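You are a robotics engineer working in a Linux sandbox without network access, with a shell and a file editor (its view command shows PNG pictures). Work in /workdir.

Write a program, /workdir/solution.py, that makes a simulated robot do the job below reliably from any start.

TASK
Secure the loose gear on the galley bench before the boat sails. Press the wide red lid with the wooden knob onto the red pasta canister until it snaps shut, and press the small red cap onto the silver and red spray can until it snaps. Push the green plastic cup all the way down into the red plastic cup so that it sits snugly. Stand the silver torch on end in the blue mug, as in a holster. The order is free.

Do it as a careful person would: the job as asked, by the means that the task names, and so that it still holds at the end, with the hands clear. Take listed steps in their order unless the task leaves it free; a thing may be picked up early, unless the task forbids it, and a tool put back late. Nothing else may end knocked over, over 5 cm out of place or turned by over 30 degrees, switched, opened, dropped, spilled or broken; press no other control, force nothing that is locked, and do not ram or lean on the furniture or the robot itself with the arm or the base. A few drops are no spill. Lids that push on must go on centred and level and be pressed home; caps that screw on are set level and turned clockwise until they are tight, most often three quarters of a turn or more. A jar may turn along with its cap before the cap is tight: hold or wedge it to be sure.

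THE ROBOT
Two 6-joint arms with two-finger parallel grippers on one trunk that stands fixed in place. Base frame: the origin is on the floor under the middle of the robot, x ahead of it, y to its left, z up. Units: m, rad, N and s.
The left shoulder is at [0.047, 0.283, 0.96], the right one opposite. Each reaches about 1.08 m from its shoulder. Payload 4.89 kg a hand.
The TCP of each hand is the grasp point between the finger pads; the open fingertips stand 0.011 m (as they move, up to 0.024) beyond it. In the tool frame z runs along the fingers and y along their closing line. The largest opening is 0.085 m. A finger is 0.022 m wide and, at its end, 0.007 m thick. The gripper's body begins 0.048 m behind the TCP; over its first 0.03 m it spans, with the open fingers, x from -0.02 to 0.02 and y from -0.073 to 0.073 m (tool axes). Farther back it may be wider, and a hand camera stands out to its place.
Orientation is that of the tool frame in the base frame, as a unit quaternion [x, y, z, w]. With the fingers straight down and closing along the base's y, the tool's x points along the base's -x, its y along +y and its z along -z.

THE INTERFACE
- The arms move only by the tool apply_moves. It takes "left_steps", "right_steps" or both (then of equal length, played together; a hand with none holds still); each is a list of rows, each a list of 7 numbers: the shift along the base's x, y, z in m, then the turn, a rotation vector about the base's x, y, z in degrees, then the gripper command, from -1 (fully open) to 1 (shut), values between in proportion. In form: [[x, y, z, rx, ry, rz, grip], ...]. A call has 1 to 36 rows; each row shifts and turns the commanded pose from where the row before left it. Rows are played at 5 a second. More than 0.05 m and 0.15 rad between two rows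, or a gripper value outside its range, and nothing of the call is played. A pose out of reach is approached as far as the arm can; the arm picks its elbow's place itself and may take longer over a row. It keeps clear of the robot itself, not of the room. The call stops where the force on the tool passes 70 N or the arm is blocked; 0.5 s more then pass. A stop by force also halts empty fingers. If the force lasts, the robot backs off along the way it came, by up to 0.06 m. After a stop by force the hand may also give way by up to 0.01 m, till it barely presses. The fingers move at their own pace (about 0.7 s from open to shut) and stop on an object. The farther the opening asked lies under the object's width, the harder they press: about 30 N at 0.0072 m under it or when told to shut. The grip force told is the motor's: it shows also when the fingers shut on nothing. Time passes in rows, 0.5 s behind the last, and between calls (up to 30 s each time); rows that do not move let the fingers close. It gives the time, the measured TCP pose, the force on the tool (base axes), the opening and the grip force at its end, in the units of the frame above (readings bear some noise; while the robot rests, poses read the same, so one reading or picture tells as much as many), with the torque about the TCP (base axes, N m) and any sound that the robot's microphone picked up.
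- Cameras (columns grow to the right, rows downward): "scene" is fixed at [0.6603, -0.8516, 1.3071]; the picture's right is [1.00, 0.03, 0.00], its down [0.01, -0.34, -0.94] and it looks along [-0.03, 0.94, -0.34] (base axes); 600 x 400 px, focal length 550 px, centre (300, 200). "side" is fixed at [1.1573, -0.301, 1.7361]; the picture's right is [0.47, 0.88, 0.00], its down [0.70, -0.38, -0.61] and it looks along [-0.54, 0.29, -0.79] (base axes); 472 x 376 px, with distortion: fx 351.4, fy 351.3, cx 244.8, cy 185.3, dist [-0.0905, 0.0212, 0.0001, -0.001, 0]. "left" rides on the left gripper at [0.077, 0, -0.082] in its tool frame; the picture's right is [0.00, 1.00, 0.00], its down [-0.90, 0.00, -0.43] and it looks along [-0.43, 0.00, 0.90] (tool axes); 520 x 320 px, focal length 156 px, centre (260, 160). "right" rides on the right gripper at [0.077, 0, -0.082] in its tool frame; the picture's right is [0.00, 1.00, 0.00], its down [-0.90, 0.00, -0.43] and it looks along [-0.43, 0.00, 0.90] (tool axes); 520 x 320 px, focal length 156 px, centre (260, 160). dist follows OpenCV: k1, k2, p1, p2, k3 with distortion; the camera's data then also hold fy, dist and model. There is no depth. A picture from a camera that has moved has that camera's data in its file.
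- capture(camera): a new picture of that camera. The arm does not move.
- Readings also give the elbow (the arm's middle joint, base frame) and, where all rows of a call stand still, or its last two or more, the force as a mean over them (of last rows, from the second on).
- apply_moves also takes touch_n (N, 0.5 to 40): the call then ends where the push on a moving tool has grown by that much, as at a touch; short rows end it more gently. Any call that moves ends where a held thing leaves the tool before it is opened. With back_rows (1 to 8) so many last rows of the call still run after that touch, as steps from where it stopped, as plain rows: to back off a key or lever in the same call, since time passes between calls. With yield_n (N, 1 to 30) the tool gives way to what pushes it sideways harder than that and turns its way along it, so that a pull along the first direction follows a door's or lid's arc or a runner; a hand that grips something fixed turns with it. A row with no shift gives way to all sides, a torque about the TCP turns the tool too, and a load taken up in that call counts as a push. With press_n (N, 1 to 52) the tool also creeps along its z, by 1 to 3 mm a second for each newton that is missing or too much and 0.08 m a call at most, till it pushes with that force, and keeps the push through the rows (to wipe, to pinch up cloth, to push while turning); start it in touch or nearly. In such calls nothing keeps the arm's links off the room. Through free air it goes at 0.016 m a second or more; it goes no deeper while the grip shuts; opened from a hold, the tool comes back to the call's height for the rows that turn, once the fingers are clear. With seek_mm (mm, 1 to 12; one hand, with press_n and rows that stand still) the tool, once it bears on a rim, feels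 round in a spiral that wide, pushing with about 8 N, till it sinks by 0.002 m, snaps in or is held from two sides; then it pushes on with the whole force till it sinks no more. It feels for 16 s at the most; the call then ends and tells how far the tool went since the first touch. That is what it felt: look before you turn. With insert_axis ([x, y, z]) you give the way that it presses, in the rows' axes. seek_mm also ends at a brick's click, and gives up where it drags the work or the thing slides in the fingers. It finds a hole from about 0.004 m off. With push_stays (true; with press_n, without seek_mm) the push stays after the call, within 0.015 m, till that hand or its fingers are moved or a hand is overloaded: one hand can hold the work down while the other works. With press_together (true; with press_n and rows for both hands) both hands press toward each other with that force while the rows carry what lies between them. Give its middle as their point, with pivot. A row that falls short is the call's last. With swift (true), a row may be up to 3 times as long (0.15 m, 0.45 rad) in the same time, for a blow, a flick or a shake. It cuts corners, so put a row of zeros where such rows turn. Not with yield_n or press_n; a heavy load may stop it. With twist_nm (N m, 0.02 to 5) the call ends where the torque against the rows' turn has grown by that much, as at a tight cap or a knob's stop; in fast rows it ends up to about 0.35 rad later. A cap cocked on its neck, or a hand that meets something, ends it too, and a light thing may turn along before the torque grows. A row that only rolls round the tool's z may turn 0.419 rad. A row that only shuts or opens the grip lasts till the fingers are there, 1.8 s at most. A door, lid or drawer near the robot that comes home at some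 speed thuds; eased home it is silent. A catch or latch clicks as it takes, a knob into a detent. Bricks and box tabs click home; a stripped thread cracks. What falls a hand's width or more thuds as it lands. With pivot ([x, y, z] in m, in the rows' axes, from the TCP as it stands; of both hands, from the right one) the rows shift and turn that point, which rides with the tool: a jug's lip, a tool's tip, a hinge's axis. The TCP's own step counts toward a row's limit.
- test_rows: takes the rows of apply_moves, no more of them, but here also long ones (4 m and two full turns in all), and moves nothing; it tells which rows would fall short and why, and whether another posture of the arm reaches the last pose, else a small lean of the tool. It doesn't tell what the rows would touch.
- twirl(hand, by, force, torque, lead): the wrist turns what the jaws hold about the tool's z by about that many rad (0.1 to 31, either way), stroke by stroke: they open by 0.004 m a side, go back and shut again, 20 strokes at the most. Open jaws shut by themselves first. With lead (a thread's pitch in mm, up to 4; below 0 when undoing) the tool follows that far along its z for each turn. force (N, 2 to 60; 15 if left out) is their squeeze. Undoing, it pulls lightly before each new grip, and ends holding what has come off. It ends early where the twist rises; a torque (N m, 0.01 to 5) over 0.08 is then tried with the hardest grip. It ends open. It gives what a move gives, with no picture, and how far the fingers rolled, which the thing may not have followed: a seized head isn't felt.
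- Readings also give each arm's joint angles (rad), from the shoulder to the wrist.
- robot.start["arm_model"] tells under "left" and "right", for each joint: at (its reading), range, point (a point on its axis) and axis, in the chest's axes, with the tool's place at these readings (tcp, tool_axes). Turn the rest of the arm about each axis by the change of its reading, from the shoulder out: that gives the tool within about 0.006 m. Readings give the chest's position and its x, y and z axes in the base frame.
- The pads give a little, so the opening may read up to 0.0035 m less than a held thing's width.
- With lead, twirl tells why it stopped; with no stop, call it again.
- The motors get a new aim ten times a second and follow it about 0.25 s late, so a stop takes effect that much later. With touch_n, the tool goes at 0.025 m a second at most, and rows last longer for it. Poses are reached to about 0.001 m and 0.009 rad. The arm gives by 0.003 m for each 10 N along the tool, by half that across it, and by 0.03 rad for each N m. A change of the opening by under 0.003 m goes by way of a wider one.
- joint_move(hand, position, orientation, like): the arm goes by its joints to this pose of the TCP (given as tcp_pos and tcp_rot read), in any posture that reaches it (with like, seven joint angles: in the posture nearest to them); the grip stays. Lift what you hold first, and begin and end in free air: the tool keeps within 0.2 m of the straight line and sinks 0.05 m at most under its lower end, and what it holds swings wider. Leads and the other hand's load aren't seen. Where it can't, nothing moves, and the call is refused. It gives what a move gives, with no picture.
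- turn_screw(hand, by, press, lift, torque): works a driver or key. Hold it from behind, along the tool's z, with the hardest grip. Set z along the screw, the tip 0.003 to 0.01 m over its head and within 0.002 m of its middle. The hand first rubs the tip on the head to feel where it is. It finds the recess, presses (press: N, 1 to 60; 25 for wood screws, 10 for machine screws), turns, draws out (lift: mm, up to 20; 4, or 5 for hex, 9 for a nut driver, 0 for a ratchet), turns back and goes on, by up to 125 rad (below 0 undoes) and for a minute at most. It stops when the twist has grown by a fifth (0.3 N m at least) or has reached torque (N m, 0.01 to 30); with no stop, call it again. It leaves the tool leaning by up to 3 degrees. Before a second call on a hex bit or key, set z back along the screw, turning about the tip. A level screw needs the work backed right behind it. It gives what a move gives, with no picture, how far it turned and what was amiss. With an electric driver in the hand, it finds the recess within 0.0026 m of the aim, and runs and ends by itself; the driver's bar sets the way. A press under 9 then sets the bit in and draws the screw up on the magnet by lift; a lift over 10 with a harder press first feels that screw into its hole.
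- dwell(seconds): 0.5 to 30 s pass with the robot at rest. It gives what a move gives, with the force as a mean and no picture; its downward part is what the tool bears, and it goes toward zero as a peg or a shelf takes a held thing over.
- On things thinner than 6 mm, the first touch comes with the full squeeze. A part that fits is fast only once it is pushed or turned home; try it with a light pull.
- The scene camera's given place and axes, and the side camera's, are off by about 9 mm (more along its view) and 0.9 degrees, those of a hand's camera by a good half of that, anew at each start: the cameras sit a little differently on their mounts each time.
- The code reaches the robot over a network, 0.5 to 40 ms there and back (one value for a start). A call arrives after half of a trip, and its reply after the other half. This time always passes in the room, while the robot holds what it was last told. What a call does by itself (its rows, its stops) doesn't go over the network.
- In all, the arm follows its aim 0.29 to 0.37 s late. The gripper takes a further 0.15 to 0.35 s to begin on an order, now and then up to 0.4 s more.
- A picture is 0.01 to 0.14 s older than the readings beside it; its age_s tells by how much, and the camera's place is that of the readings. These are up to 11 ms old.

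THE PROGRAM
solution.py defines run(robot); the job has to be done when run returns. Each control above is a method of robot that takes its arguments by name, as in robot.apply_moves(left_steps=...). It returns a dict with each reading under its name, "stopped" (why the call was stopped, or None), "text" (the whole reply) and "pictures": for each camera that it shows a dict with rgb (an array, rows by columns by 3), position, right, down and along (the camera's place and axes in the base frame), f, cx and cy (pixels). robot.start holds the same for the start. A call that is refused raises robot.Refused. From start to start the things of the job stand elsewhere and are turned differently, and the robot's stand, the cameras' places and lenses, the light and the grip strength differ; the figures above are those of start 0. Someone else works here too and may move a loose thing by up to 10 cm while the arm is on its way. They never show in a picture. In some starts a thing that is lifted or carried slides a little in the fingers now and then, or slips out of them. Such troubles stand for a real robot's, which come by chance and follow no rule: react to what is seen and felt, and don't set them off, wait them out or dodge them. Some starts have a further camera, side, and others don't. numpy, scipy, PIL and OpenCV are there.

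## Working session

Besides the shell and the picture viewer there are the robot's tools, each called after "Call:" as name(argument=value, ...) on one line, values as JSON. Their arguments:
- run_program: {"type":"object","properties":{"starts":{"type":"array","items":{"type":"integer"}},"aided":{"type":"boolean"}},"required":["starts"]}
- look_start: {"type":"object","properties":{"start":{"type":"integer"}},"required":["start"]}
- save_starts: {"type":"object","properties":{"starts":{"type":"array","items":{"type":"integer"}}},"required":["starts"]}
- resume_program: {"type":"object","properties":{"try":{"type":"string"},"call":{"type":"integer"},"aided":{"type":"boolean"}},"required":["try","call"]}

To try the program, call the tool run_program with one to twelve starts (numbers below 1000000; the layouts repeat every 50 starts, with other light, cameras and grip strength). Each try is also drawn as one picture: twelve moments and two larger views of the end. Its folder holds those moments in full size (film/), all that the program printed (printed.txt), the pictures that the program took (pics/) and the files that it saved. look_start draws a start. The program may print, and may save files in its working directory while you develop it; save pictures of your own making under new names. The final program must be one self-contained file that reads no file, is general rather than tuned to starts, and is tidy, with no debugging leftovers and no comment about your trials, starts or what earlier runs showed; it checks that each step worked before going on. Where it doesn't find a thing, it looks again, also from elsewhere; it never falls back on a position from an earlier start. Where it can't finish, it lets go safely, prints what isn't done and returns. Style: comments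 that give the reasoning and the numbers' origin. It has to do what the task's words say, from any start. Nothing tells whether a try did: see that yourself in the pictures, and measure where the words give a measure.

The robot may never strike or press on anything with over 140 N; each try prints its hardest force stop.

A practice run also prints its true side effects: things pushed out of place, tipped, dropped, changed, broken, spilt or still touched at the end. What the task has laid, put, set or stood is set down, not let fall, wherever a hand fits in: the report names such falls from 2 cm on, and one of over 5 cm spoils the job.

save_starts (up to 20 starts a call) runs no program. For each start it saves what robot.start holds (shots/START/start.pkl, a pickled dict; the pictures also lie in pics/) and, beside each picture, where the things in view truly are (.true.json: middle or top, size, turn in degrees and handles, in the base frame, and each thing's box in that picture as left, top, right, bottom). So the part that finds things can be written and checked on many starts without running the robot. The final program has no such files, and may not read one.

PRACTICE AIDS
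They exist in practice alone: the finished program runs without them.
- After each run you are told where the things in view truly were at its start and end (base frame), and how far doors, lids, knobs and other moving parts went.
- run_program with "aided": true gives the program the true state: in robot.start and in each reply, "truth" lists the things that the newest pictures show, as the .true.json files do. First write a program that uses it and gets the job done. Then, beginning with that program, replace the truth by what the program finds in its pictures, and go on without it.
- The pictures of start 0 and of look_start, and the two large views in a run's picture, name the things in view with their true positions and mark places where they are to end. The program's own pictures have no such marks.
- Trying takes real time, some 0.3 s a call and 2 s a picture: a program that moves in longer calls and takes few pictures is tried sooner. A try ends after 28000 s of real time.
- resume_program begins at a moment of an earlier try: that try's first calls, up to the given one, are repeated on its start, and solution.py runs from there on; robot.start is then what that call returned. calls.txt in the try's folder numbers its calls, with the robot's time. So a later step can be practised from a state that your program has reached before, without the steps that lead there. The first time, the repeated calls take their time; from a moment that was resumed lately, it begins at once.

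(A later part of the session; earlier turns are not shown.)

```bash
cd /workdir && cat src/60_galley.py
```

```text
# ---------------------------------------------------------------- the work

EASY = 1.5                # a plan with less strain is not worth a regrasp


class Galley(Bench):
    """The steps of the work."""

    def __init__(self, robot):
        super().__init__(robot)
        self.home = set()             # the jobs whose thing was heard or felt to go home
        self.presses = 0              # how often the thing in hand was pressed since it was put on
        self.failed = []              # the grasps that met something on the way in, or came up empty

    def seat(self, job):
        """The job's thing as it is to end."""
        return Thing(job.kind, self.things[job.target].at(job.seat), UP)

    def on_target(self, job, thing):
        """Whether the thing's foot is on or in the target."""
        if job.target not in self.things:
            return False
        offset = thing.foot - self.seat(job).foot
        return np.linalg.norm(offset[:2]) < 0.03 and -0.015 < offset[2] < job.target.height - job.seat + 0.015

    def headroom(self, job, goal):
        """How far above its goal a load is clear, even if it slides as far as it can and still be held."""
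        rim = job.target.height - job.seat if self.on_target(job, goal) else 0
        return rim + max(0.025, job.kind.height - job.hold)

    def placing_costs(self, job, arm, held, goal):
        """What it costs, at each of the placings, to bring the load to a goal and let go of it."""
        poses = placings(held, goal)
        handled = [goal] + ([self.things[job.target]] if self.on_target(job, goal) else [])
        costs = sum(share * self.costs(arm, raised(poses, lift), job.opening, held, handled)
                    for share, lift in ((1, 0), (0.5, self.headroom(job, goal))))
        # Leaning the other way, the camera sees less of what lies below the load.
        return costs + 0.3 * poses[:, 4] ** 2 + 0.3 * ramp(-poses[:, 4], 0.3, 1.0) * goal.upright

    def choose(self, job, thing, goal):
        """The least strain with which the thing is brought to a goal, and the arm and the grasp for that."""
        poses = grasps(job, thing)
        bias = 0.3 * poses[:, 4] ** 2
        for failed in self.failed:    # shun its closing line and its lean
            if np.linalg.norm(failed[:3] - thing.at(job.hold)) < 0.04:
                bias += np.cos(poses[:, 3] - failed[3]) ** 2 * np.cos(poses[:, 4] - failed[4]) ** 4
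        options = [(np.inf, None, None)]
        for arm in self.arms:
            taking = sum(share * self.costs(arm, raised(poses, lift), job.opening, handled=[thing])
                         for share, lift in ((1, 0), (0.3, 0.05), (0.3, 0.11)))
            taking += bias + 0.02 * np.abs(np.nan_to_num(posture(arm.hand, poses)[0][:, 5]))
            putting = {}              # it depends only on how the thing lies in the fingers
            for pose, cost in zip(poses[np.isfinite(taking)], taking[np.isfinite(taking)]):
                held = in_tool(thing, pose)
                key = tuple(np.round(held.axis[::2], 2))
                if key not in putting:
                    putting[key] = self.placing_costs(job, arm, held, goal).min()
                options.append((cost + putting[key], arm, pose))
        return min(options, key=lambda option: option[0])

    def fetch(self, job):
        """Picks the thing up for its seat.  Where that is awkward, it is first put in a better place."""
        thing = self.things[job.kind]
        cost, arm, grasp = self.choose(job, thing, self.seat(job))
        detour, least = None, cost - 0.5
        for rest in islice(self.resting_places(job.kind, thing.middle), 60):
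            if cost < EASY or least < EASY:
                break
            onward = self.choose(job, rest, self.seat(job))[0]
            there, *how = self.choose(job, thing, rest) if onward < least else [np.inf]
            if there + onward < least:
                detour, least = (*how, rest), there + onward
        if detour:
            arm, grasp, rest = detour
            self.take(job, arm, grasp)
            self.set_down(job, arm, rest)
            cost, arm, grasp = self.choose(job, rest, self.seat(job))
        if np.isinf(cost):
            raise Trouble(f"no grasp brings the {job.kind.name} to the {job.target.name}")
        self.take(job, arm, grasp)

    def take(self, job, arm, grasp):
        """Picks the thing up, looking at it again on each stage of the way down."""
        planned = self.things[job.kind]
        clear = planned.surface()[:, 2].max() - grasp[2] + 0.026      # the fingertips are then above it
        self.failed.append(grasp)     # till it has proved good
        arm.set_opening(job.opening)
        self.travel(arm, raised(grasp, clear + 0.07))
        for lift in (clear + 0.012, 0, 0):
            self.confirm(job.kind, self.look(arm))
            thing, pose = self.things[job.kind], grasp.copy()
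            pose[:3] += thing.at(job.hold) - planned.at(job.hold)
            pose[3] += np.cross(planned.axis, thing.axis)[2]
            if np.linalg.norm((pose - grasp)[:3]) > 0.025 or thing.axis @ planned.axis < 0.95:
                self.failed.pop()
                raise Trouble(f"the {job.kind.name} needs another grasp")
            if np.linalg.norm(raised(pose, lift)[:3] - arm.tcp) > 0.001:
                arm.move(raised(pose, lift), guard=4)
        arm.set_opening(0)
        if abs(arm.opening - job.width) > 0.006:
            self.lose(job.kind)
            raise Trouble(f"the fingers did not close on the {job.kind.name}")
        self.failed.pop()
        self.home.discard(job)
        self.presses = 0
        # The fingers have drawn it into their middle plane.
        arm.hold(self.things.pop(job.kind))
        arm.held = Thing(job.kind, arm.held.foot * [1, 0, 1], unit(arm.held.axis * [1, 0, 1]))
        self.rise(arm, arm.tcp[2] + self.headroom(job, planned))
        self.measure_load(job, arm, self.look(arm))

    def measure_load(self, job, arm, view):
        """Sees whether the load has slid or swung in the fingers."""
        if abs(arm.opening - job.width) > 0.012:
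            raise Trouble(f"the {job.kind.name} has slipped out of the fingers")
        load, (x, y, z) = arm.load, arm.tool.T
        # Between the pads it can only swing about the closing line and slide across it, mostly down.
        freedom = block_diag([0.004 * x, 0.001 * y, 0.004 * z], [0.01 * x, 0.06 * y, 0.01 * z])
        swings = [turn(angle * y) for angle in np.radians(np.arange(-42, 43, 6))]
        slides = [aside * np.cross(y, UP) - down * UP
                  for aside, down in product((-0.008, 0, 0.008), np.arange(-0.015, 0.066, 0.005))]
        poses = [load.moved(swing, arm.tcp - swing @ arm.tcp + slide) for swing, slide in product(swings, slides)]
        seen, sure = best_of([load], [view], freedom)
        other, surer = best_of(likeliest(poses, [view]), [view], freedom)
        if surer > sure + 0.08:
            seen, sure = other, surer
        # The grasp itself tells the place better than one picture does, unless that differs by over 4 mm.
        if sure > LIKELY and max(np.linalg.norm(seen.at(h) - load.at(h)) for h in (0, job.kind.height)) > 0.004:
            arm.hold(seen)

    def best_placing(self, job, arm, goal):
        """The number of the placing that suits the arm best, or None."""
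        rolls = posture(arm.hand, np.vstack([arm.pose, placings(arm.held, goal)]))[0][:, 5]
        costs = self.placing_costs(job, arm, arm.held, goal) + 0.02 * np.abs(np.nan_to_num(rolls[1:] - rolls[0]))
        return costs.argmin() if np.isfinite(costs.min()) else None

    def set_down(self, job, arm, rest):
        """Sets the load down on the bench, by touch."""
        way = self.best_placing(job, arm, rest)
        if way is None:
            raise Trouble(f"the {job.kind.name} can't be set down there")
        for lift in (0.06, 0.025):
            self.travel(arm, raised(placings(arm.held, rest)[way], lift))
            self.measure_load(job, arm, self.look(arm))
        if not arm.push(0.04, 2.5, 0.0015):
            raise Trouble(f"the {job.kind.name} did not meet the bench")
        self.let_go(job, arm, rest)

    def put_back(self, job, arm):
        """Frees the hand of a load that it can't bring home."""
        for rest in self.resting_places(job.kind, arm.load.middle):
            if self.best_placing(job, arm, rest) is not None:
                return self.set_down(job, arm, rest)
        raise Trouble(f"there is no room for the {job.kind.name}")

    def put(self, job, arm):
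        """Brings the load over its seat, looks at both, and lowers it till it is home."""
        way, lift = self.best_placing(job, arm, self.seat(job)), self.headroom(job, self.seat(job))
        if way is None:
            self.put_back(job, arm)
            raise Trouble(f"the {job.target.name} is out of this grasp's reach")

        def above(height):
            return raised(placings(arm.held, self.seat(job))[way], height)

        # Right above the target the load hides it, so look from beside it first.
        for view in self.look_at(arm, self.things[job.target], above(lift + 0.01)[2], [above(0)[3:]], 1):
            self.measure_load(job, arm, view)
            self.confirm(job.target, view)
        self.travel(arm, above(lift))
        view = self.look(arm)
        self.measure_load(job, arm, view)
        self.confirm(job.target, view)

        over_rim = job.target.height - job.seat + 0.01
        arm.settle(above(lift))
        arm.settle(above(over_rim))
        arm.heard = ""
        arm.push(over_rim - 0.005, 4, 0.004)              # gently, to 5 mm above the seat
        early = arm.tcp[2] - above(0)[2]
        if early > job.lead and "snap" not in arm.heard:
            raise Trouble(f"the {job.kind.name} met the {job.target.name} too early")
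        if not arm.push(max(early, 0) + 0.012, job.push, 0.001) and "snap" not in arm.heard:
            self.lose(job.target)
            raise Trouble(f"the {job.kind.name} did not meet the {job.target.name}")
        if "snap" in arm.heard if job.snaps else arm.tcp[2] < above(0.002)[2]:
            self.home.add(job)
        self.let_go(job, arm, self.seat(job))

    def let_go(self, job, arm, thing):
        """Opens before it lifts, or the fingers would pull a lid off again."""
        arm.set_opening(job.opening)
        arm.held = None
        self.note(thing)
        self.rise(arm, max(thing.surface()[:, 2].max(), arm.tcp[2]) + 0.05)

    def press(self, job):
        """Presses the thing home with the fingertips, which can't slide as the grip can."""
        (opening, height), seat = job.tips, self.seat(job)
        poses = np.array([(*seat.at(height), yaw, lean) for yaw, lean in product(YAWS, LEANS)])
        tool = tool_axes(poses)
        # Leaning fingers meet it with their lower corners.
        poses[:, :3] -= finger_reach(opening) * tool[..., 2] + 0.011 * np.sign(poses[:, 4:].round(3)) * tool[..., 0]
        costs = np.array([self.costs(arm, poses, opening, handled=[seat, self.things[job.target]])
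                          + 2 * poses[:, 4] ** 2 - 0.02 * np.cos(poses[:, 3] - arm.pose[3])
                          + 0.1 * np.linalg.norm(arm.tcp - seat.foot) for arm in self.arms])
        if np.isinf(costs.min()):
            raise Trouble(f"the {job.kind.name} is out of reach")
        hand, way = np.unravel_index(costs.argmin(), costs.shape)
        arm, pose = self.arms[hand], poses[way]
        clear = self.things[job.kind].surface()[:, 2].max() - seat.at(height)[2] + 0.015
        arm.set_opening(opening)
        self.travel(arm, raised(pose, clear + 0.03))
        arm.settle(raised(pose, clear))
        arm.heard = ""
        self.presses += 1
        arm.push(clear + 0.004, 3, 0.003)
        met = arm.push(arm.tcp[2] - pose[2] + 0.012, job.push + 5 * self.presses, 0.001)
        if met and ("snap" in arm.heard or arm.tcp[2] < pose[2] + 0.002):
            self.home.add(job)
        self.rise(arm, pose[2] + clear + 0.025)

    def inspect(self, job):
        """Looks from two sides at the target, and at how the thing sits on it."""
        seat = self.seat(job)
        arm = min(self.arms, key=lambda arm: np.linalg.norm(arm.tcp - seat.foot))
        views = self.look_at(arm, seat, seat.at(job.kind.height)[2] + 0.05, [arm.pose[3:], (0, 0), (0, 0.45)], 2)
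        if not views:
            raise Trouble(f"the {job.target.name} can't be looked at")
        (target, support), = fit([self.things[job.target]], views)
        if support > 0.4:
            self.note(target, views)
        thing, sure = best_of(perched(job.kind, self.things[job.target], job.seat, views), views, LOOSE)
        if sure < 0.25 or covering(thing, views) < 0.5:
            self.lose(job.kind)
            if support <= 0.4:
                self.lose(job.target)
            raise Trouble(f"the {job.kind.name} is not on the {job.target.name}")
        self.note(thing, views)

    def sits(self, job, aside, high, tilt):
        """Whether the thing, as last seen, is within these bounds of its seat."""
        if job.kind not in self.things:
            return False
        thing = self.things[job.kind]
        offset = thing.foot - self.seat(job).foot
        return np.linalg.norm(offset[:2]) < aside and -0.015 < offset[2] < high and thing.axis[2] > np.cos(tilt)

    def done(self, job):
        """The torch may stand anywhere on the mug's floor; the others must be home by ear or touch, and look it."""
        return job in self.home and self.sits(job, 0.007, 0.005, 0.1) if job.tips else self.sits(job, 0.03, 0.015, 0.5)

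    def do(self, job):
        """One attempt at a job, from wherever it stands; gives whether it is then done."""
        if self.clutter is None:
            self.survey()
        for kind in [job.target, *([] if self.holder else [job.kind]), *self.lost]:
            if not self.locate(kind) and kind in (job.kind, job.target):
                raise Trouble(f"the {kind.name} is not to be seen")
        # What its target already guides needs only a press.  A lid that this doesn't help is put on anew.
        guided = job.tips and self.sits(job, 0.008, job.lead + 0.004, 0.2) and not (job.snaps and self.presses > 1)
        if not guided and not self.done(job):
            if not self.holder:
                self.fetch(job)
            self.put(job, self.holder)
            self.inspect(job)
        elif not self.done(job):
            self.press(job)
            self.inspect(job)
        return self.done(job)

    def recover(self, job):
        """After trouble, lets things come to rest, sees what the hands still hold, and gets them clear."""
        reading = self.robot.dwell(seconds=1.0)
        for arm in self.arms:
            arm.reading = reading
            if arm.held and abs(arm.opening - job.width) > 0.012:
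                self.lost[job.kind], arm.held = arm.load.middle, None
            if arm.held is None and arm.grip > 0.9:
                arm.set_opening(job.opening)
            self.rise(arm, arm.safe_height)

    def finish(self, job):
        """Works at a job till it is done or plainly can't be; gives whether it is."""
        self.presses = 0
        for attempt in range(8):
            try:
                if attempt:
                    self.recover(job)
                if self.do(job):
                    return True
            except (Trouble, self.robot.Refused) as trouble:
                print(f"Beginning again: {trouble}.")
        for _ in range(2):
            with suppress(Trouble, self.robot.Refused):
                self.recover(job)
                if self.holder:
                    self.put_back(job, self.holder)
        if self.holder:               # as a last resort, lower it onto whatever lies below
            arm = self.holder
            with suppress(Trouble, self.robot.Refused):
                arm.push(arm.tcp[2] - BENCH, 2.5, 0.005)
                self.let_go(job, arm, arm.load)
            arm.held = None
        return False


def run(robot):
    galley = Galley(robot)
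    for job in JOBS:
        if not galley.finish(job):
            print(f"Not done: {job.text}.")
    for arm in galley.arms:
        with suppress(Trouble, robot.Refused):            # the hands are clear of the work already
            galley.park(arm)
```

```bash
cd /workdir && cat dev/trace.py && cat build.sh tr.sh show.py && nproc && free -g
```

```text
# ======== development only ========
import pickle as _pk, time as _tm, traceback as _tb, functools as _ft
np.set_printoptions(precision=1,suppress=True,linewidth=200)
class _Log:
    def __init__(s,robot):
        s.r=robot; s.start=robot.start; s.Refused=robot.Refused; s.log=[('start',{},s.pack(robot.start))]; s.truth=[]; s.clock=0
    def pack(s,rep):
        rep=dict(rep)
        if rep.get('pictures'): rep['pictures']={c:{**p,'rgb':cv2.imencode('.png',p['rgb'])[1]} for c,p in rep['pictures'].items() if c in HANDS}
        return rep
    def __getattr__(s,name):
        def f(**kw):
            rep=getattr(s.r,name)(**kw); s.log.append((name,kw,s.pack(rep)))
            if 'clock' in rep: s.clock=rep['clock']
            if name=='capture': s.truth=rep.get('truth') or []
            if name=='apply_moves' and (rep['stopped'] or rep.get('heard') or 'touch_n' in kw and kw['touch_n']!=4):
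                h='left' if 'left_steps' in kw else 'right'
                _p('move',h,kw.get('touch_n'),'z %.4f'%rep[h+'_tcp_pos'][2],'F',rep[h+'_wrist_force'],'w',rep[h+'_gripper_width'],str(rep['stopped'])[:60],rep.get('heard',''))
            return rep
        return f
_R=None; _OUT=[]
def _p(*a): _OUT.append('%3d %5.1f '%(len(_R.log)-1,_R.clock)+' '.join(map(str,a)))
def _true(kind,near):
    best=None
    for t in _R.truth:
        n=t['name']
        ok={LID:n=='lid' and max(t['size'])>.1 and t['size'][0]<.12,CAP:n=='lid' and abs(t['size'][0]-.066)<.003,CAN:n=='penetrating oil can',CANISTER:n=='canister',TORCH:n=='torch',MUG:n=='mug blue',RED_CUP:n=='plastic cup',GREEN_CUP:n=='plastic cup'}[kind]
        if ok:
            c=np.array(t['centre'] if 'centre' in t else t['top'])
            if best is None or np.linalg.norm(c-near)<np.linalg.norm(best[0]-near): best=c,t.get('tilt')
    return best
def _err(th):
    t=_true(th.kind,th.middle)
    return '%s at %s'%(th.kind.name,(th.middle*1000).round())+(' err %s tilt %.1f/%s'%((th.middle-t[0])*1000,np.degrees(np.arccos(min(th.axis[2],1))),t[1]) if t else '')
def _wrap(name,after):
    f=getattr(Galley,name)
    def g(self,*a,**k):
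        r=f(self,*a,**k); after(self,r,*a); return r
    setattr(Galley,name,g)
_fit=fit; _LAST=[0]
_FITS=[None]
def fit(*a,**k):
    r=_fit(*a,**k); _LAST.append(r[0][1] if r else 0); _FITS[0]=r; return r
_cov=covering
def covering(*a):
    r=_cov(*a); _p('  covering %.2f'%r); return r
_best=best_of; _BEST=[]
def best_of(c,*a,**k):
    import sys
    r=_best(c,*a,**k); who=sys._getframe(1).f_code.co_name; _BEST.append(r)
    if who=='inspect' or who=='find' and r[1]>.33: _p(' ',who,r[0] and _err(r[0]),r[0] and r[0].axis,'%.2f'%r[1])
    return r
_wrap('survey',lambda s,r:_p('cams',*[a.camera.error*1000 for a in s.arms]))
_wrap('confirm',lambda s,r,k,v:_p('confirm',_err(s.things[k]),'n',len(v.shows(s.things[k])[0]),'sup %.2f'%_LAST[-1]))
def _ml(s,r,j,a,v):
    (t,u),(t2,u2)=_BEST[-2:]
    _p('load',_err(a.load),'held',a.held.foot*1000,'seen',t and (t.middle-a.load.middle)@a.tool*1000,'%.2f alt %.2f'%(u,u2),t2 and (t2.middle-a.load.middle)@a.tool*1000,'w',a.opening)
_wrap('measure_load',_ml)
def _before(name,fn):
    f=getattr(Galley,name)
    def g(self,*a,**k):
        fn(self,*a); return f(self,*a,**k)
    setattr(Galley,name,g)
_before('take',lambda s,j,a,g:_p('TAKE',j.kind.name,a.hand,g[:3]*1000,np.degrees(g[3:])))
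_before('set_down',lambda s,j,a,g:_p('SETDOWN',g.middle*1000,g.axis))
_before('press',lambda s,j:_p('PRESS'))
_before('let_go',lambda s,j,a,t:_p('letgo',a.tcp*1000,np.degrees(a.pose[3:]),'foot-goal',(a.load.foot-t.foot)*1000,'f',a.read('grasp_force')))
_wrap('inspect',lambda s,r,j:_p('inspect',s.done(j),j.kind in s.things and (s.things[j.kind].foot-s.things[j.target].at(j.seat))*1000))
_STATE={}
def _st(s,v,a): _STATE[len(_R.log)-1]=dict(hand=a.hand,err=a.camera.error.copy(),opening=a.opening,held=a.held and a.held.kind.name,clutter=None,things=[(t.kind.name,t.foot,t.axis) for t in v.things])
_wrap('look',_st)
_print=print
def print(*a): _p('PRINT',*a); _print(*a)
_run=run
def run(robot):
    global _R
    _R=_Log(robot); t=_tm.process_time()
    try: _run(_R)
    except Exception: _p(_tb.format_exc()); _print(_tb.format_exc())
    finally:
        import resource; _p('cpu %.0f rss %d'%(_tm.process_time()-t,resource.getrusage(resource.RUSAGE_SELF).ru_maxrss/1000))
        _pk.dump((_R.log,_STATE),open('log.pkl','wb')); open('trace.txt','w').write('\n'.join(_OUT)+'\n')
#!/bin/bash
cd /workdir; cat src/*.py > solution.py
[ "$1" = final ] || cat dev/trace.py >> solution.py
python3 -m pyflakes solution.py 2>/dev/null | head; python3 -c "import ast;ast.parse(open('solution.py').read())"; wc -l solution.py
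#!/bin/bash
# tr.sh START from to
f=$(ls -d /workdir/runs/*_start$1 | tail -1)/trace.txt; [ -n "$4" ] && f=/workdir/runs/$4_start$1/trace.txt
awk -v a=${2:-0} -v b=${3:-9999} '$1+0>=a && $1+0<=b' $f | sed -E 's/stopped in row ([0-9]+) \((left|right) hand\): the /r\1 /; s/force on the tool ch.*/touch/; s/Beginning again: //; s/; the commanded.*//; s/ +/ /g; s/\[ /[/g; s/\. / /g; s/\.\]/]/g; s/canister lid/lid/; s/spray can cap/cap/; s/pasta //' | cut -c1-170
exec(open('/workdir/dev/ev.py').read())
ims=[]
for a in sys.argv[1:]:
    d,calls=a.split(':'); R=Run(d)
    for c in calls.split(','):
        v=R.view(int(c)); im=draw(v,v.things,1.2); cv2.putText(im,d+':'+c,(5,20),0,.6,(255,255,0),2); ims.append(im)
N=3 if len(ims)>4 else 2
while len(ims)%N and len(ims)>1: ims.append(ims[0]*0)
cv2.imwrite('/workdir/v/c.png',np.vstack([np.hstack(ims[i:i+N]) for i in range(0,len(ims),N)]))
2
               total        used        free      shared  buff/cache   available
Mem:               3           0           3           0           0           3
Swap:              0           0           0
```

Call:
run_program(starts=[201,202,203,204,205,206], aided=true)

```text
start 201: the program ran to its end; ended at 336 s after 136 calls; force stops 0; side effects: none; picture: runs/032_start201/film.png
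truly, at the start (base frame, m): canister middle [0.833, -0.229, 0.927], turned 178.0 degrees; penetrating oil can middle [0.632, 0.293, 0.941], turned -94.0 degrees; plastic cup middle [0.833, 0.12, 0.911], turned -21.0 degrees; spare beaker top [0.789, -0.092, 0.864], turned 35.0 degrees; torch middle [0.58, 0.118, 0.882], turned -29.0 degrees; mug blue top [0.625, -0.055, 0.864], turned -69.0 degrees; lid middle [0.66, 0.38, 0.883], turned -90.0 degrees; enamel mug middle [0.63, -0.069, 0.9], turned -69.0 degrees
truly, at the end (base frame, m): canister middle [0.833, -0.229, 0.927], turned 178.0 degrees; penetrating oil can middle [0.632, 0.292, 0.941], turned -94.0 degrees; plastic cup middle [0.789, -0.092, 0.954], turned -42.0 degrees; spare beaker top [0.789, -0.092, 0.864], turned 35.0 degrees; torch middle [0.628, -0.059, 0.946], turned 139.0 degrees; mug blue top [0.625, -0.055, 0.864], turned -69.0 degrees; lid middle [0.632, 0.292, 1.013], turned -100.0 degrees
truly, parts that move: top drawer unit drawer slides from 0 (shut) to 475 (open) mm: 0 at the start, 0 to 0 on the way, 0 at the end; spray bottle trigger turns from 0 (shut) to 20 (open) degrees: -0 at the start, -0 to -0 on the way, -0 at the end; kitchen scale tare button slides from 0 (shut) to 2 (open) mm: -0 at the start, -0 to -0 on the way, -0 at the end

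start 202: the program ran to its end; ended at 303 s after 126 calls; force stops 0; side effects: none; picture: runs/032_start202/film.png
truly, at the start (base frame, m): canister middle [0.925, -0.254, 0.927], turned 77.0 degrees; penetrating oil can middle [0.659, 0.286, 0.941], turned -98.0 degrees; plastic cup middle [0.935, 0.165, 0.911], turned 152.0 degrees; spare beaker top [0.789, -0.176, 0.864], turned -128.0 degrees; torch middle [0.546, 0.109, 0.882], turned -84.0 degrees; mug blue top [0.656, -0.057, 0.864], turned -179.0 degrees; lid middle [0.66, 0.38, 0.883], turned -90.0 degrees; enamel mug middle [0.641, -0.057, 0.9], turned -179.0 degrees; lid middle [0.64, -0.36, 0.882], turned -90.0 degrees
truly, at the end (base frame, m): canister middle [0.925, -0.254, 0.927], turned 77.0 degrees; penetrating oil can middle [0.659, 0.286, 0.941], turned -98.0 degrees; plastic cup middle [0.789, -0.176, 0.954], turned 132.0 degrees; spare beaker top [0.789, -0.176, 0.864], turned -128.0 degrees; torch middle [0.654, -0.059, 0.946], turned 28.0 degrees; mug blue top [0.656, -0.057, 0.864], turned -179.0 degrees; lid middle [0.659, 0.286, 1.013], turned -101.0 degrees
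truly, parts that move: top drawer unit drawer slides from 0 (shut) to 475 (open) mm: 0 at the start, 0 to 0 on the way, 0 at the end; spray bottle trigger turns from 0 (shut) to 20 (open) degrees: -0 at the start, -0 to -0 on the way, -0 at the end; kitchen scale tare button slides from 0 (shut) to 2 (open) mm: -0 at the start, -0 to -0 on the way, -0 at the end; water pump switch turns from 0 (shut) to 40 (open) degrees: 40 at the start, 40 to 40 on the way, 40 at the end; pan locker door turns from 0 (shut) to 108 (open) degrees: 0 at the start, 0 to 0 on the way, 0 at the end

start 203: the program ran to its end; ended at 334 s after 127 calls; force stops 0; side effects: none; picture: runs/032_start203/film.png
truly, at the start (base frame, m): canister middle [0.834, -0.16, 0.927], turned -169.0 degrees; penetrating oil can middle [0.61, 0.397, 0.941], turned 4.0 degrees; plastic cup middle [0.873, 0.219, 0.911], turned 19.0 degrees; spare beaker top [0.813, -0.027, 0.864], turned -96.0 degrees; torch middle [0.655, 0.15, 0.882], turned -10.0 degrees; mug blue top [0.667, -0.189, 0.864], turned 31.0 degrees; lid middle [0.71, 0.38, 0.883], turned -90.0 degrees
truly, at the end (base frame, m): canister middle [0.834, -0.16, 0.927], turned -169.0 degrees; penetrating oil can middle [0.61, 0.398, 0.941], turned 4.0 degrees; plastic cup middle [0.812, -0.027, 0.954], turned -11.0 degrees; spare beaker top [0.812, -0.027, 0.864], turned -95.0 degrees; torch middle [0.666, -0.193, 0.946], turned 121.0 degrees; mug blue top [0.667, -0.189, 0.864], turned 31.0 degrees; lid middle [0.61, 0.398, 1.013], turned -90.0 degrees
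truly, parts that move: top drawer unit drawer slides from 0 (shut) to 475 (open) mm: 0 at the start, 0 to 0 on the way, 0 at the end; spray bottle trigger turns from 0 (shut) to 20 (open) degrees: -0 at the start, -0 to -0 on the way, -0 at the end; kitchen scale tare button slides from 0 (shut) to 2 (open) mm: -0 at the start, -0 to -0 on the way, -0 at the end; pan locker door turns from 0 (shut) to 108 (open) degrees: 0 at the start, 0 to 0 on the way, 0 at the end

start 204: the program ran to its end; ended at 338 s after 140 calls; force stops 0; side effects: none; picture: runs/032_start204/film.png
truly, at the start (base frame, m): canister middle [0.845, -0.17, 0.927], turned 22.0 degrees; penetrating oil can middle [0.532, 0.26, 0.941], turned 21.0 degrees; plastic cup middle [0.834, 0.265, 0.911], turned -51.0 degrees; spare beaker top [0.707, 0.099, 0.864], turned 140.0 degrees; torch middle [0.508, -0.02, 0.882], turned 114.0 degrees; mug blue top [0.707, -0.054, 0.864], turned -85.0 degrees; lid middle [0.61, 0.43, 0.883], turned -90.0 degrees; lid middle [0.59, -0.31, 0.882], turned -90.0 degrees; enamel mug middle [0.708, -0.069, 0.9], turned -85.0 degrees; plastic cup middle [0.707, 0.099, 0.91], turned 140.0 degrees; dish brush middle [0.735, 0.57, 0.88], turned -88.0 degrees
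truly, at the end (base frame, m): canister middle [0.844, -0.171, 0.927], turned 22.0 degrees; penetrating oil can middle [0.533, 0.26, 0.941], turned 21.0 degrees; plastic cup middle [0.707, 0.099, 0.954], turned -62.0 degrees; spare beaker top [0.707, 0.099, 0.864], turned 140.0 degrees; torch middle [0.705, -0.057, 0.946], turned -1.0 degrees; mug blue top [0.707, -0.054, 0.864], turned -85.0 degrees; lid middle [0.533, 0.26, 1.013], turned -110.0 degrees
truly, parts that move: spray bottle trigger turns from 0 (shut) to 20 (open) degrees: -0 at the start, -0 to -0 on the way, -0 at the end; kitchen scale tare button slides from 0 (shut) to 2 (open) mm: -0 at the start, -0 to -0 on the way, -0 at the end; pan locker door turns from 0 (shut) to 108 (open) degrees: 0 at the start, 0 to 0 on the way, 0 at the end
Beginning again: the canister lid met the pasta canister too early.

start 205: the program ran to its end; ended at 332 s after 134 calls; force stops 0; side effects: none; picture: runs/032_start205/film.png
truly, at the start (base frame, m): canister middle [0.886, -0.321, 0.927], turned 23.0 degrees; penetrating oil can middle [0.595, 0.191, 0.941], turned 122.0 degrees; plastic cup middle [0.769, -0.185, 0.91], turned 151.0 degrees; spare beaker top [0.75, -0.054, 0.864], turned 157.0 degrees; torch middle [0.613, -0.016, 0.882], turned -50.0 degrees; mug blue top [0.616, -0.278, 0.864], turned -7.0 degrees; enamel mug middle [0.631, -0.28, 0.9], turned -7.0 degrees; lid middle [0.64, -0.41, 0.882], turned -90.0 degrees; lid middle [0.66, 0.33, 0.883], turned -90.0 degrees
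truly, at the end (base frame, m): canister middle [0.886, -0.321, 0.927], turned 23.0 degrees; penetrating oil can middle [0.596, 0.19, 0.941], turned 122.0 degrees; plastic cup middle [0.749, -0.054, 0.955], turned 141.0 degrees; spare beaker top [0.749, -0.054, 0.864], turned 158.0 degrees; torch middle [0.616, -0.281, 0.946], turned 109.0 degrees; mug blue top [0.616, -0.278, 0.864], turned -7.0 degrees
truly, parts that move: top drawer unit drawer slides from 0 (shut) to 475 (open) mm: 0 at the start, 0 to 0 on the way, 0 at the end; spray bottle trigger turns from 0 (shut) to 20 (open) degrees: -0 at the start, -0 to -0 on the way, -0 at the end; kitchen scale tare button slides from 0 (shut) to 2 (open) mm: -0 at the start, -0 to -0 on the way, -0 at the end

start 206: the program ran to its end; ended at 422 s after 174 calls; force stops 0; side effects: none; picture: runs/032_start206/film.png
truly, at the start (base frame, m): canister middle [0.912, -0.27, 0.927], turned 130.0 degrees; penetrating oil can middle [0.562, 0.195, 0.941], turned -51.0 degrees; plastic cup middle [0.803, 0.288, 0.911], turned -77.0 degrees; spare beaker top [0.777, -0.098, 0.864], turned -63.0 degrees; torch middle [0.6, 0.009, 0.882], turned -138.0 degrees; mug blue top [0.552, -0.183, 0.864], turned -37.0 degrees; enamel mug middle [0.564, -0.192, 0.9], turned -37.0 degrees; lid middle [0.64, -0.36, 0.882], turned -90.0 degrees; plastic cup middle [0.777, -0.098, 0.91], turned -63.0 degrees
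truly, at the end (base frame, m): canister middle [0.912, -0.27, 0.927], turned 130.0 degrees; penetrating oil can middle [0.561, 0.194, 0.941], turned -51.0 degrees; plastic cup middle [0.777, -0.097, 0.954], turned -109.0 degrees; spare beaker top [0.777, -0.097, 0.864], turned -62.0 degrees; torch middle [0.544, -0.184, 0.946], turned 8.0 degrees; mug blue top [0.552, -0.183, 0.864], turned -37.0 degrees
truly, parts that move: top drawer unit drawer slides from 0 (shut) to 475 (open) mm: 0 at the start, 0 to 0 on the way, 0 at the end; spray bottle trigger turns from 0 (shut) to 20 (open) degrees: -0 at the start, -0 to -0 on the way, -0 at the end; kitchen scale tare button slides from 0 (shut) to 2 (open) mm: -0 at the start, -0 to -0 on the way, -0 at the end; water pump switch turns from 0 (shut) to 40 (open) degrees: 40 at the start, 40 to 40 on the way, 40 at the end; dial turns from 0 (shut) to 355 (open) degrees: 0 at the start, 0 to 0 on the way, 0 at the end; second drawer unit drawer slides from 0 (shut) to 475 (open) mm: 0 at the start, 0 to 0 on the way, 0 at the end
Beginning again: the left arm was stopped: stopped in row 16 (left hand): the held thing left the tool; the commanded pose is now the measured one.
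Beginning again: the left arm was stopped: stopped in row 5 (left hand): the held thing left the tool; the commanded pose is now the measured one.
```

```bash
cd /workdir && ./tr.sh 204 && echo ------ && ./tr.sh 206
```

```text
 22 59.6 find green cup at [835 265 910] err [1.2 0.4 -1 ] tilt 0.0/0 [0 0 1] 0.76
 22 59.6 find canister at [845 -170 928] err [-0.2 -0.2 0.5] tilt 0.0/0 [0 0 1] 0.80
 22 59.6 find canister at [590 -309 928] err [-254.9 -138.9 0.5] tilt 0.0/0 [0 0 1] 0.43
 22 59.6 find lid at [589 -310 882] err [-1.5 0.3 -0.5] tilt 0.0/0 [0 0 1] 0.88
 22 59.6 find blue mug at [706 -54 899] err [-1.2 0.2 35 ] tilt 0.0/None [0 0 1] 0.66
 22 59.6 find red cup at [707 100 910] err [0.4 0.6 -0 ] tilt 0.0/0 [0 0 1] 0.75
 22 59.6 find red cup at [610 429 910] err [-224.2 163.8 -1 ] tilt 0.0/0 [0 0 1] 0.35
 22 59.6 find cap at [611 431 883] err [0.7 0.6 0 ] tilt 0.0/0 [0 0 1] 0.85
 22 59.6 find spray can at [532 261 940] err [0.5 0.7 -0.5] tilt 0.0/0 [0 0 1] 0.67
 22 59.6 find spray can at [822 616 940] err [290.5 356.4 -0.5] tilt 0.0/0 [0 0 1] 0.40
 22 59.6 find torch at [515 -20 879] err [6.6 -0.4 -3 ] tilt 93.4/0 [-0.4 0.9 -0.1] 0.45
 22 59.6 find torch at [511 -21 879] err [2.6 -0.8 -3 ] tilt 93.4/0 [0.4 -0.9 -0.1] 0.64
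 22 59.6 find torch at [744 -389 879] err [235.7 -368.8 -3 ] tilt 93.4/0 [-0 -1 -0.1] 0.34
 22 59.6 cams [1 -0.2 -5.6 -2.3 1.2 4.3] [4.6 -0.5 5.6 -3.6 8.7 -1.2]
 22 59.6 TAKE lid right [590.3 -309.7 911.3] [0 -7.5]
 25 98.6 confirm lid at [589 -310 882] err [-0.8 -0.2 -0.5] tilt 0.0/0 n 151 sup 0.97
 27 102.2 confirm lid at [589 -310 882] err [-0.9 -0.3 -0.5] tilt 0.0/0 n 130 sup 0.89
 29 104.8 confirm lid at [589 -310 882] err [-1.1 -0.4 -0.5] tilt 0.0/0 n 124 sup 0.84
 33 109.7 load lid at [589 -310 907] err [-1.3 -0.2 -0.3] tilt 0.2/0 held [-4.9 -0 52.3] seen [0.5 -0.6 -1.7] 0.80 alt 0.80 [0.5 -0.6 -1.7] w 0.0203
 35 117.4 load lid at [740 -228 1051] err [-0.3 1.3 -0.4] tilt 0.2/0 held [-4.9 -0 52.3] seen [-0.1 -1 -2.3] 0.78 alt 0.79 [0 -1 -2.3] w 0.0203
 35 117.4 confirm canister at [844 -170 928] err [-0.8 -0.2 0.5] tilt 0.0/0 n 227 sup 0.96
 37 121.1 load lid at [845 -170 1041] err [-0.1 0.9 -0.7] tilt 0.1/0 held [-4.9 -0 52.3] seen [-0.2 -1.4 -1.8] 0.76 alt 0.76 [-0.2 -1.4 -1.8] w 0.0203
 37 121.1 confirm canister at [844 -170 928] err [-0.8 -0.2 0.5] tilt 0.0/0 n 14 sup 0.72
 43 130.8 move right 4 z 1.0469 F [-0.9, -0.4, -0.2] w 0.0203 r5 touch
 43 130.8 PRINT the lid met the canister too early.
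 48 138.1 load lid at [741 -228 1051] err [0.5 1.2 -0.3] tilt 0.1/1 held [-4.9 -0 52.3] seen [0.2 -1 -2.3] 0.78 alt 0.78 [0.4 -1 -2.2] w 0.0203
 48 138.1 confirm canister at [844 -170 928] err [-0.9 -0.2 0.5] tilt 0.0/0 n 227 sup 0.95
 50 141.9 load lid at [844 -170 1042] err [-0.1 1.2 -0.3] tilt 0.1/1 held [-4.9 -0 52.3] seen [-0.2 -0.9 -2.1] 0.75 alt 0.75 [-0.2 -0.9 -2 ] w 0.0203
 50 141.9 confirm canister at [844 -170 928] err [-0.9 -0.2 0.5] tilt 0.0/0 n 14 sup 0.48
 54 150.9 move right 15 z 1.0336 F [0.0, 1.2, 0.7] w 0.0203 r15 touch
 54 150.9 letgo [844.5 -171.3 1033.6] [-110 -7.5] foot-goal [1.1 0.8 -0.4] f 38.3
 60 164.4 inspect lid at [843 -171 1004] err [-1.3 0.2 1.2] tilt 0.3/0 [0 -0 1] 0.75
 60 164.4 covering 0.87
 60 164.4 inspect True [-0.3 -0.1 1.3]
 60 164.4 TAKE cap left [610.6 430.5 886 ] [0 0]
 64 179.2 confirm cap at [610 430 883] err [0.4 0.3 0 ] tilt 0.0/0 n 94 sup 0.99
 66 182.7 confirm cap at [611 430 883] err [0.5 0.3 0 ] tilt 0.0/0 n 96 sup 0.99
 68 186.3 confirm cap at [610 430 883] err [0.4 0.3 0 ] tilt 0.0/0 n 85 sup 1.00
 71 190.4 load cap at [611 430 908] err [-0.2 0.5 0.2] tilt 0.2/0 held [-0.8 0 26.1] seen [0.1 0.2 -0.8] 0.67 alt 0.67 [0.1 0.2 -0.8] w 0.066
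 73 195.7 load cap at [533 190 1080] err [0.3 -0.4 0.7] tilt 0.1/0 held [-0.8 0 26.1] seen [-0.3 0.5 -0.4] 0.70 alt 0.70 [-0.3 0.5 -0.4] w 0.066
 73 195.7 confirm spray can at [533 260 940] err [1.3 0.4 -0.5] tilt 0.0/0 n 229 sup 0.73
 75 198.9 load cap at [533 262 1070] err [0.4 -0.5 0.8] tilt 0.2/0 held [-0.8 0 26.1] seen [0.6 0.6 -0.7] 0.58 alt 0.58 [0.6 0.6 -0.7] w 0.066
 75 198.9 confirm spray can at [533 261 940] err [1.3 0.6 -0.5] tilt 0.0/0 n 142 sup 0.80
 81 211.9 move left 22 z 1.0163 F [-1.4, -0.9, 2.6] w 0.066 r15 touch
 81 211.9 letgo [533.1 260.6 1016.3] [-19.8 -0.3] foot-goal [0.4 -0.3 0.2] f 38.9
 87 221.4 inspect cap at [533 261 1014] err [0.2 1.1 0.9] tilt 1.5/0 [0 -0 1] 0.81
 87 221.4 covering 0.96
 87 221.4 inspect True [-0.7 0.2 0.9]
 87 221.4 TAKE torch left [522.4 -45.6 888.6] [-64.4 -22.5]
 90 231.0 confirm torch at [512 -20 879] err [3.5 -0.4 -3 ] tilt 93.4/0 n 146 sup 0.67
 92 235.1 confirm torch at [510 -21 879] err [2 -1 -3] tilt 93.4/0 n 146 sup 0.77
 94 239.0 confirm torch at [510 -21 879] err [2.4 -1 -3 ] tilt 93.4/0 n 122 sup 0.72
 98 244.8 load torch at [510 -21 939] err [1.3 -1.3 -3.1] tilt 93.4/0 held [99.9 0 46.1] seen [-0.2 0.1 -0.7] 0.57 alt 0.60 [-0 -0.6 5.2] w 0.0297
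100 252.1 load torch at [624 99 1092] err [0.9 0.4 3.3] tilt 1.3/93 held [98.4 0.4 45.2] seen [0 0 0] 0.63 alt 0.63 [0 0 0] w 0.0297
100 252.1 confirm blue mug at [707 -54 899] err [0.4 -0.5 35 ] tilt 0.0/None n 115 sup 0.71
102 256.3 load torch at [708 -54 1080] err [0.6 0.8 3.2] tilt 0.1/92 held [98.4 0.4 45.2] seen [-0.2 0.3 -1.7] 0.65 alt 0.67 [-0.6 0.1 3.3] w 0.0297
102 256.3 confirm blue mug at [707 -54 899] err [0.4 -0.5 35 ] tilt 0.0/None n 21 sup 0.90
110 272.6 move left 2.5 z 0.9749 F [0.6, 0.8, 0.2] w 0.0297 r6 touch
110 272.6 letgo [699.6 -54.2 974.9] [-10 69.8] foot-goal [0.6 -1.1 2.9] f 38.7
116 284.8 inspect torch at [707 -56 946] err [2 1 0.1] tilt 1.0/93 [0 0 1] 0.60
116 284.8 covering 1.00
116 284.8 inspect True [-1.5 -2.8 -0.9]
116 284.8 TAKE green cup left [835.2 265.4 952 ] [0 0]
119 292.5 confirm green cup at [835 265 910] err [1 0.4 -1 ] tilt 0.0/0 n 156 sup 0.99
121 296.1 confirm green cup at [835 265 910] err [1 0.3 -1 ] tilt 0.0/0 n 158 sup 0.97
123 299.3 confirm green cup at [835 265 910] err [0.8 0.3 -1 ] tilt 0.0/0 n 146 sup 0.89
126 303.3 load green cup at [835 264 935] err [1.2 0.3 -0.9] tilt 0.3/1 held [-0 -0 92.8] seen [0.4 -0.1 -1.3] 0.67 alt 0.68 [0.3 -0.1 -1.2] w 0.0715
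128 307.4 load green cup at [767 204 1044] err [1 -0.1 -1.1] tilt 0.2/1 held [-0 -0 92.8] seen [0.3 0 -1.1] 0.67 alt 0.68 [0.3 0.1 -1 ] w 0.0715
128 307.4 confirm red cup at [708 100 910] err [0.5 0.5 -0 ] tilt 0.0/0 n 162 sup 0.92
130 311.1 load green cup at [708 100 1036] err [0.8 -0.1 -0.5] tilt 0.4/0 held [-0 -0 92.8] seen [1 0.3 -1.5] 0.62 alt 0.63 [1 0.3 -1.4] w 0.0715
130 311.1 confirm red cup at [708 99 910] err [0.7 0.4 -0 ] tilt 0.0/0 n 119 sup 0.89
133 320.8 move left 12 z 0.9962 F [0.3, -0.8, 0.3] w 0.0715 r15 touch
133 320.8 letgo [707.8 99.2 996.2] [-10.3 0.2] foot-goal [0.5 -0.2 -1.1] f 39.3
139 330.2 inspect green cup at [706 99 955] err [-0.6 0.3 1.2] tilt 1.9/0 [0 0 1] 0.64
139 330.2 covering 0.88
139 330.2 inspect True [-3.8 -0.8 0.7]
140 337.7 cpu 76 rss 250
------
 22 60.0 find green cup at [804 288 910] err [1.2 0.2 -1 ] tilt 0.0/1 [0 0 1] 0.70
 22 60.0 find canister at [913 -271 928] err [0.5 -0.8 0.5] tilt 0.0/0 [0 0 1] 0.82
 22 60.0 find canister at [639 -359 928] err [-273 -88.7 0.5] tilt 0.0/0 [0 0 1] 0.35
 22 60.0 find lid at [639 -361 882] err [-1.1 -0.8 -0.5] tilt 0.0/0 [0 0 1] 0.88
 22 60.0 find blue mug at [551 -184 899] err [-1.2 -0.5 35 ] tilt 0.0/None [0 0 1] 0.51
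 22 60.0 find red cup at [777 -98 910] err [-0 -0.4 0 ] tilt 0.0/0 [0 0 1] 0.73
 22 60.0 find cap at [660 380 883] [0 0 1] 0.83
 22 60.0 find spray can at [562 195 940] err [-0.2 0.2 -0.5] tilt 0.0/0 [0 0 1] 0.59
 22 60.0 find spray can at [878 654 940] err [315.8 458.6 -0.5] tilt 0.0/0 [0 0 1] 0.42
 22 60.0 find torch at [603 12 879] err [3.5 3.5 -3 ] tilt 93.4/0 [0.7 0.7 -0.1] 0.58
 22 60.0 find torch at [606 11 879] err [6.4 2.3 -3 ] tilt 93.4/0 [-0.7 -0.7 -0.1] 0.40
 22 60.0 cams [0.4 -4.8 5.2 5.8 7 5.8] [-2 2.7 -8.5 8.9 -5.4 2.2]
 22 60.0 TAKE lid right [642.7 -361.5 912.1] [350 -15]
 25 99.1 confirm lid at [640 -360 882] err [-0.1 -0.2 -0.5] tilt 0.0/0 n 139 sup 0.97
 27 102.7 confirm lid at [640 -360 882] err [-0.1 -0.2 -0.5] tilt 0.0/0 n 112 sup 0.97
 29 105.2 confirm lid at [640 -360 882] err [-0.2 -0.2 -0.5] tilt 0.0/0 n 111 sup 0.91
 33 110.3 load lid at [638 -359 906] err [-0.5 0.1 -0.8] tilt 0.5/0 held [-9.5 -0 52.1] seen [0.8 0 -1.3] 0.76 alt 0.76 [0.6 0 -1.4] w 0.0206
 35 118.0 load lid at [916 -448 1053] err [-0.1 -0.3 -0.3] tilt 0.5/1 held [-9.5 -0 52.1] seen [0.4 -0.2 -2.4] 0.66 alt 0.66 [0.5 -0.3 -2.2] w 0.0206
 35 118.0 confirm canister at [912 -270 928] err [-0.3 -0.2 0.5] tilt 0.0/0 n 239 sup 0.96
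 37 122.0 load lid at [911 -270 1042] err [0.1 -0 -0.5] tilt 0.2/0 held [-9.5 -0 52.1] seen [0.1 -0 -2.4] 0.71 alt 0.71 [0.1 -0 -2.4] w 0.0206
 37 122.0 confirm canister at [912 -270 928] err [-0.3 -0.2 0.5] tilt 0.0/0 n 0 sup 0.90
 41 129.2 move right 4 z 1.0410 F [-0.1, -0.9, -1.0] w 0.0206 r5 touch
 42 133.3 move right 15 z 1.0339 F [1.1, -0.3, 0.8] w 0.0206 r18 touch
 42 133.3 letgo [908.4 -272.8 1033.9] [-140.1 -15.2] foot-goal [0.1 0.3 -0.4] f 34.8
 48 146.7 inspect lid at [911 -270 1005] err [-1.1 0.2 2.1] tilt 0.3/0 [0 -0 1] 0.77
 48 146.7 covering 0.94
 48 146.7 inspect True [-0.3 0.2 2.1]
 48 146.7 TAKE cap left [660.1 379.9 886 ] [10 0]
 52 160.8 confirm cap at [661 380 883] err [0.6 -0.2 0 ] tilt 0.0/0 n 94 sup 1.00
 54 164.3 confirm cap at [661 380 883] err [0.7 -0.1 0 ] tilt 0.0/0 n 98 sup 1.00
 56 168.0 confirm cap at [660 380 883] err [0.3 -0.2 0 ] tilt 0.0/0 n 89 sup 1.00
 60 173.5 load cap at [660 380 907] err [0.3 -0.1 -0.2] tilt 0.2/0 held [-1.4 -0 26.1] seen [-0 -0.1 -1.1] 0.70 alt 0.70 [-0 -0.1 -1.1] w 0.0647
 61 178.4 move left None z 1.0829 F [0.5, 0.4, 0.0] w 0.0 r16 held thing left the tool; thud
 61 178.4 PRINT the left arm was stopped: r16 held thing left the tool
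 71 201.2 find cap at [544 360 883] err [-0.3 0.4 0 ] tilt 0.0/0 [0 0 1] 0.67
 71 201.2 TAKE cap left [543.7 360.4 886 ] [10 0]
 74 210.0 confirm cap at [545 360 883] err [0.8 0.1 0 ] tilt 0.0/0 n 94 sup 1.00
 76 213.7 confirm cap at [545 360 883] err [1 0.1 0 ] tilt 0.0/0 n 96 sup 1.00
 78 217.2 confirm cap at [545 360 883] err [0.7 -0 0 ] tilt 0.0/0 n 89 sup 0.99
 81 221.2 load cap at [545 359 908] err [0.4 0.5 0.5] tilt 0.2/0 held [-0.4 0 27 ] seen [-0.2 -0.1 -0.4] 0.73 alt 0.73 [-0.2 -0.1 -0.4] w 0.0664
 83 226.0 load cap at [599 256 1080] err [-0 0.5 0.3] tilt 0.2/0 held [-0.4 0 27 ] seen [0.1 0 -0.5] 0.73 alt 0.73 [0.1 0 -0.5] w 0.0664
 83 226.0 confirm spray can at [562 195 940] err [-0.2 0.1 -0.5] tilt 0.0/0 n 231 sup 0.79
 85 229.5 load cap at [561 195 1068] err [0.3 -0.3 -0.1] tilt 0.2/0 held [-0.4 0 27 ] seen [0.4 -0.2 -0.9] 0.71 alt 0.71 [0.4 -0.2 -0.9] w 0.0664
 85 229.5 confirm spray can at [562 195 940] err [-0.1 0.2 -0.5] tilt 0.0/0 n 144 sup 0.78
 91 243.3 move left 22 z 1.0136 F [0.4, 0.7, -0.6] w 0.0664 r18 touch
 91 243.3 letgo [562 194.4 1013.6] [-9.9 0.2] foot-goal [0.5 -0.8 -3.4] f 34.3
 97 252.4 inspect cap at [561 194 1014] err [-0.1 0.3 0.6] tilt 1.1/0 [0 -0 1] 0.85
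 97 252.4 covering 0.96
 97 252.4 inspect True [-1.1 -0.4 0.6]
 97 252.4 TAKE torch left [627.1 34.4 887.2] [42.8 -45 ]
100 261.1 confirm torch at [604 10 879] err [4.2 1 -3 ] tilt 93.4/0 n 146 sup 0.75
102 265.0 confirm torch at [603 10 879] err [3.5 0.7 -3 ] tilt 93.4/0 n 146 sup 0.73
104 269.0 confirm torch at [603 10 879] err [3.3 0.6 -3 ] tilt 93.4/0 n 130 sup 0.74
107 275.1 move left None z 0.9471 F [-0.8, -0.1, 0.6] w 0.0 r5 held thing left the tool; 
107 275.1 PRINT the left arm was stopped: r5 held thing left the tool
117 302.3 find torch at [607 11 879] err [0.5 1.6 -3 ] tilt 93.4/0 [0.8 0.6 -0.1] 0.59
117 302.3 find torch at [605 10 879] err [-1.3 1.1 -3 ] tilt 93.4/0 [-0.8 -0.6 -0.1] 0.34
117 302.3 TAKE torch left [631.5 31.5 887.2] [39.9 -45 ]
120 311.1 confirm torch at [608 11 879] err [2.3 1.7 -3 ] tilt 93.4/0 n 146 sup 0.62
122 315.3 confirm torch at [609 10 879] err [2.6 1.1 -3 ] tilt 93.4/0 n 146 sup 0.63
124 319.3 confirm torch at [609 10 879] err [2.8 0.9 -3 ] tilt 93.4/0 n 130 sup 0.69
128 325.3 load torch at [608 10 942] err [2.3 3 -1 ] tilt 91.9/0 held [79.3 0.1 84.1] seen [0 -0 0] 0.62 alt 0.65 [4.3 -0.4 -1.7] w 0.0302
130 332.3 load torch at [498 -287 1090] err [-1.3 0.1 3.1] tilt 4.6/94 held [75 0.2 88.2] seen [-0 0 0] 0.68 alt 0.69 [1.8 0 -1.2] w 0.0302
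130 332.3 confirm blue mug at [550 -183 899] err [-1.7 0.2 35 ] tilt 0.0/None n 174 sup 0.77
132 335.9 load torch at [548 -182 1079] err [-3.2 1.3 2.5] tilt 2.7/90 held [74.8 0.9 89.9] seen [0 -0 -0] 0.60 alt 0.65 [1.8 0 -0.8] w 0.0302
132 335.9 confirm blue mug at [550 -183 899] err [-1.6 0.1 35 ] tilt 0.0/None n 95 sup 0.78
138 348.9 move left 2.5 z 0.9849 F [-0.4, -0.6, -0.6] w 0.0302 r4 touch
138 348.9 letgo [549.1 -184.3 984.9] [-0.1 39.9] foot-goal [-1.1 0.1 4 ] f 35.2
144 358.0 inspect torch at [552 -183 944] err [8 0.8 -1.6] tilt 3.8/93 [-0.1 -0 1 ] 0.45
144 358.0 covering 1.00
144 358.0 inspect True [7.1 0.1 -2.5]
144 358.0 TAKE green cup left [804.2 288.2 952 ] [10 15]
147 366.5 confirm green cup at [804 288 910] err [0.7 -0.4 -1 ] tilt 0.0/1 n 160 sup 0.89
149 370.1 confirm green cup at [804 288 910] err [0.6 -0.3 -1 ] tilt 0.0/1 n 160 sup 0.89
151 373.2 confirm green cup at [803 288 910] err [0.3 -0.3 -1 ] tilt 0.0/1 n 139 sup 0.78
155 378.6 load green cup at [803 287 934] err [0.3 -0.1 -0.9] tilt 0.1/1 held [25.9 -0 89.4] seen [-0.2 -0 -1.9] 0.66 alt 0.66 [-0.2 -0 -1.9] w 0.0734
157 384.3 load green cup at [670 -156 1048] err [0.3 0.7 -1.3] tilt 0.4/1 held [25.9 -0 89.4] seen [-0.7 0.1 -2.2] 0.63 alt 0.63 [-0.4 0.1 -2 ] w 0.0728
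157 384.3 confirm red cup at [778 -98 910] err [1.5 0.1 -0 ] tilt 0.0/0 n 164 sup 0.98
159 387.8 load green cup at [779 -99 1033] err [0.2 -0.2 -0.9] tilt 0.2/1 held [25.9 -0 89.4] seen [0.6 0.5 -2.5] 0.57 alt 0.57 [0.6 0.5 -2.5] w 0.0719
159 387.8 confirm red cup at [777 -98 910] err [0.5 0.1 -0 ] tilt 0.0/0 n 128 sup 0.90
167 405.5 move left 12 z 0.9964 F [-0.2, 0.5, 1.0] w 0.0719 r17 touch
167 405.5 letgo [779 -97.7 996.4] [-30.3 15.4] foot-goal [0.4 0.9 -1.2] f 30.1
173 414.2 inspect green cup at [776 -97 955] err [-0.6 -0.3 0.9] tilt 1.8/0 [0 0 1] 0.57
173 414.2 covering 0.93
173 414.2 inspect True [-2.2 -0.7 0.4]
174 422.0 cpu 85 rss 258
```

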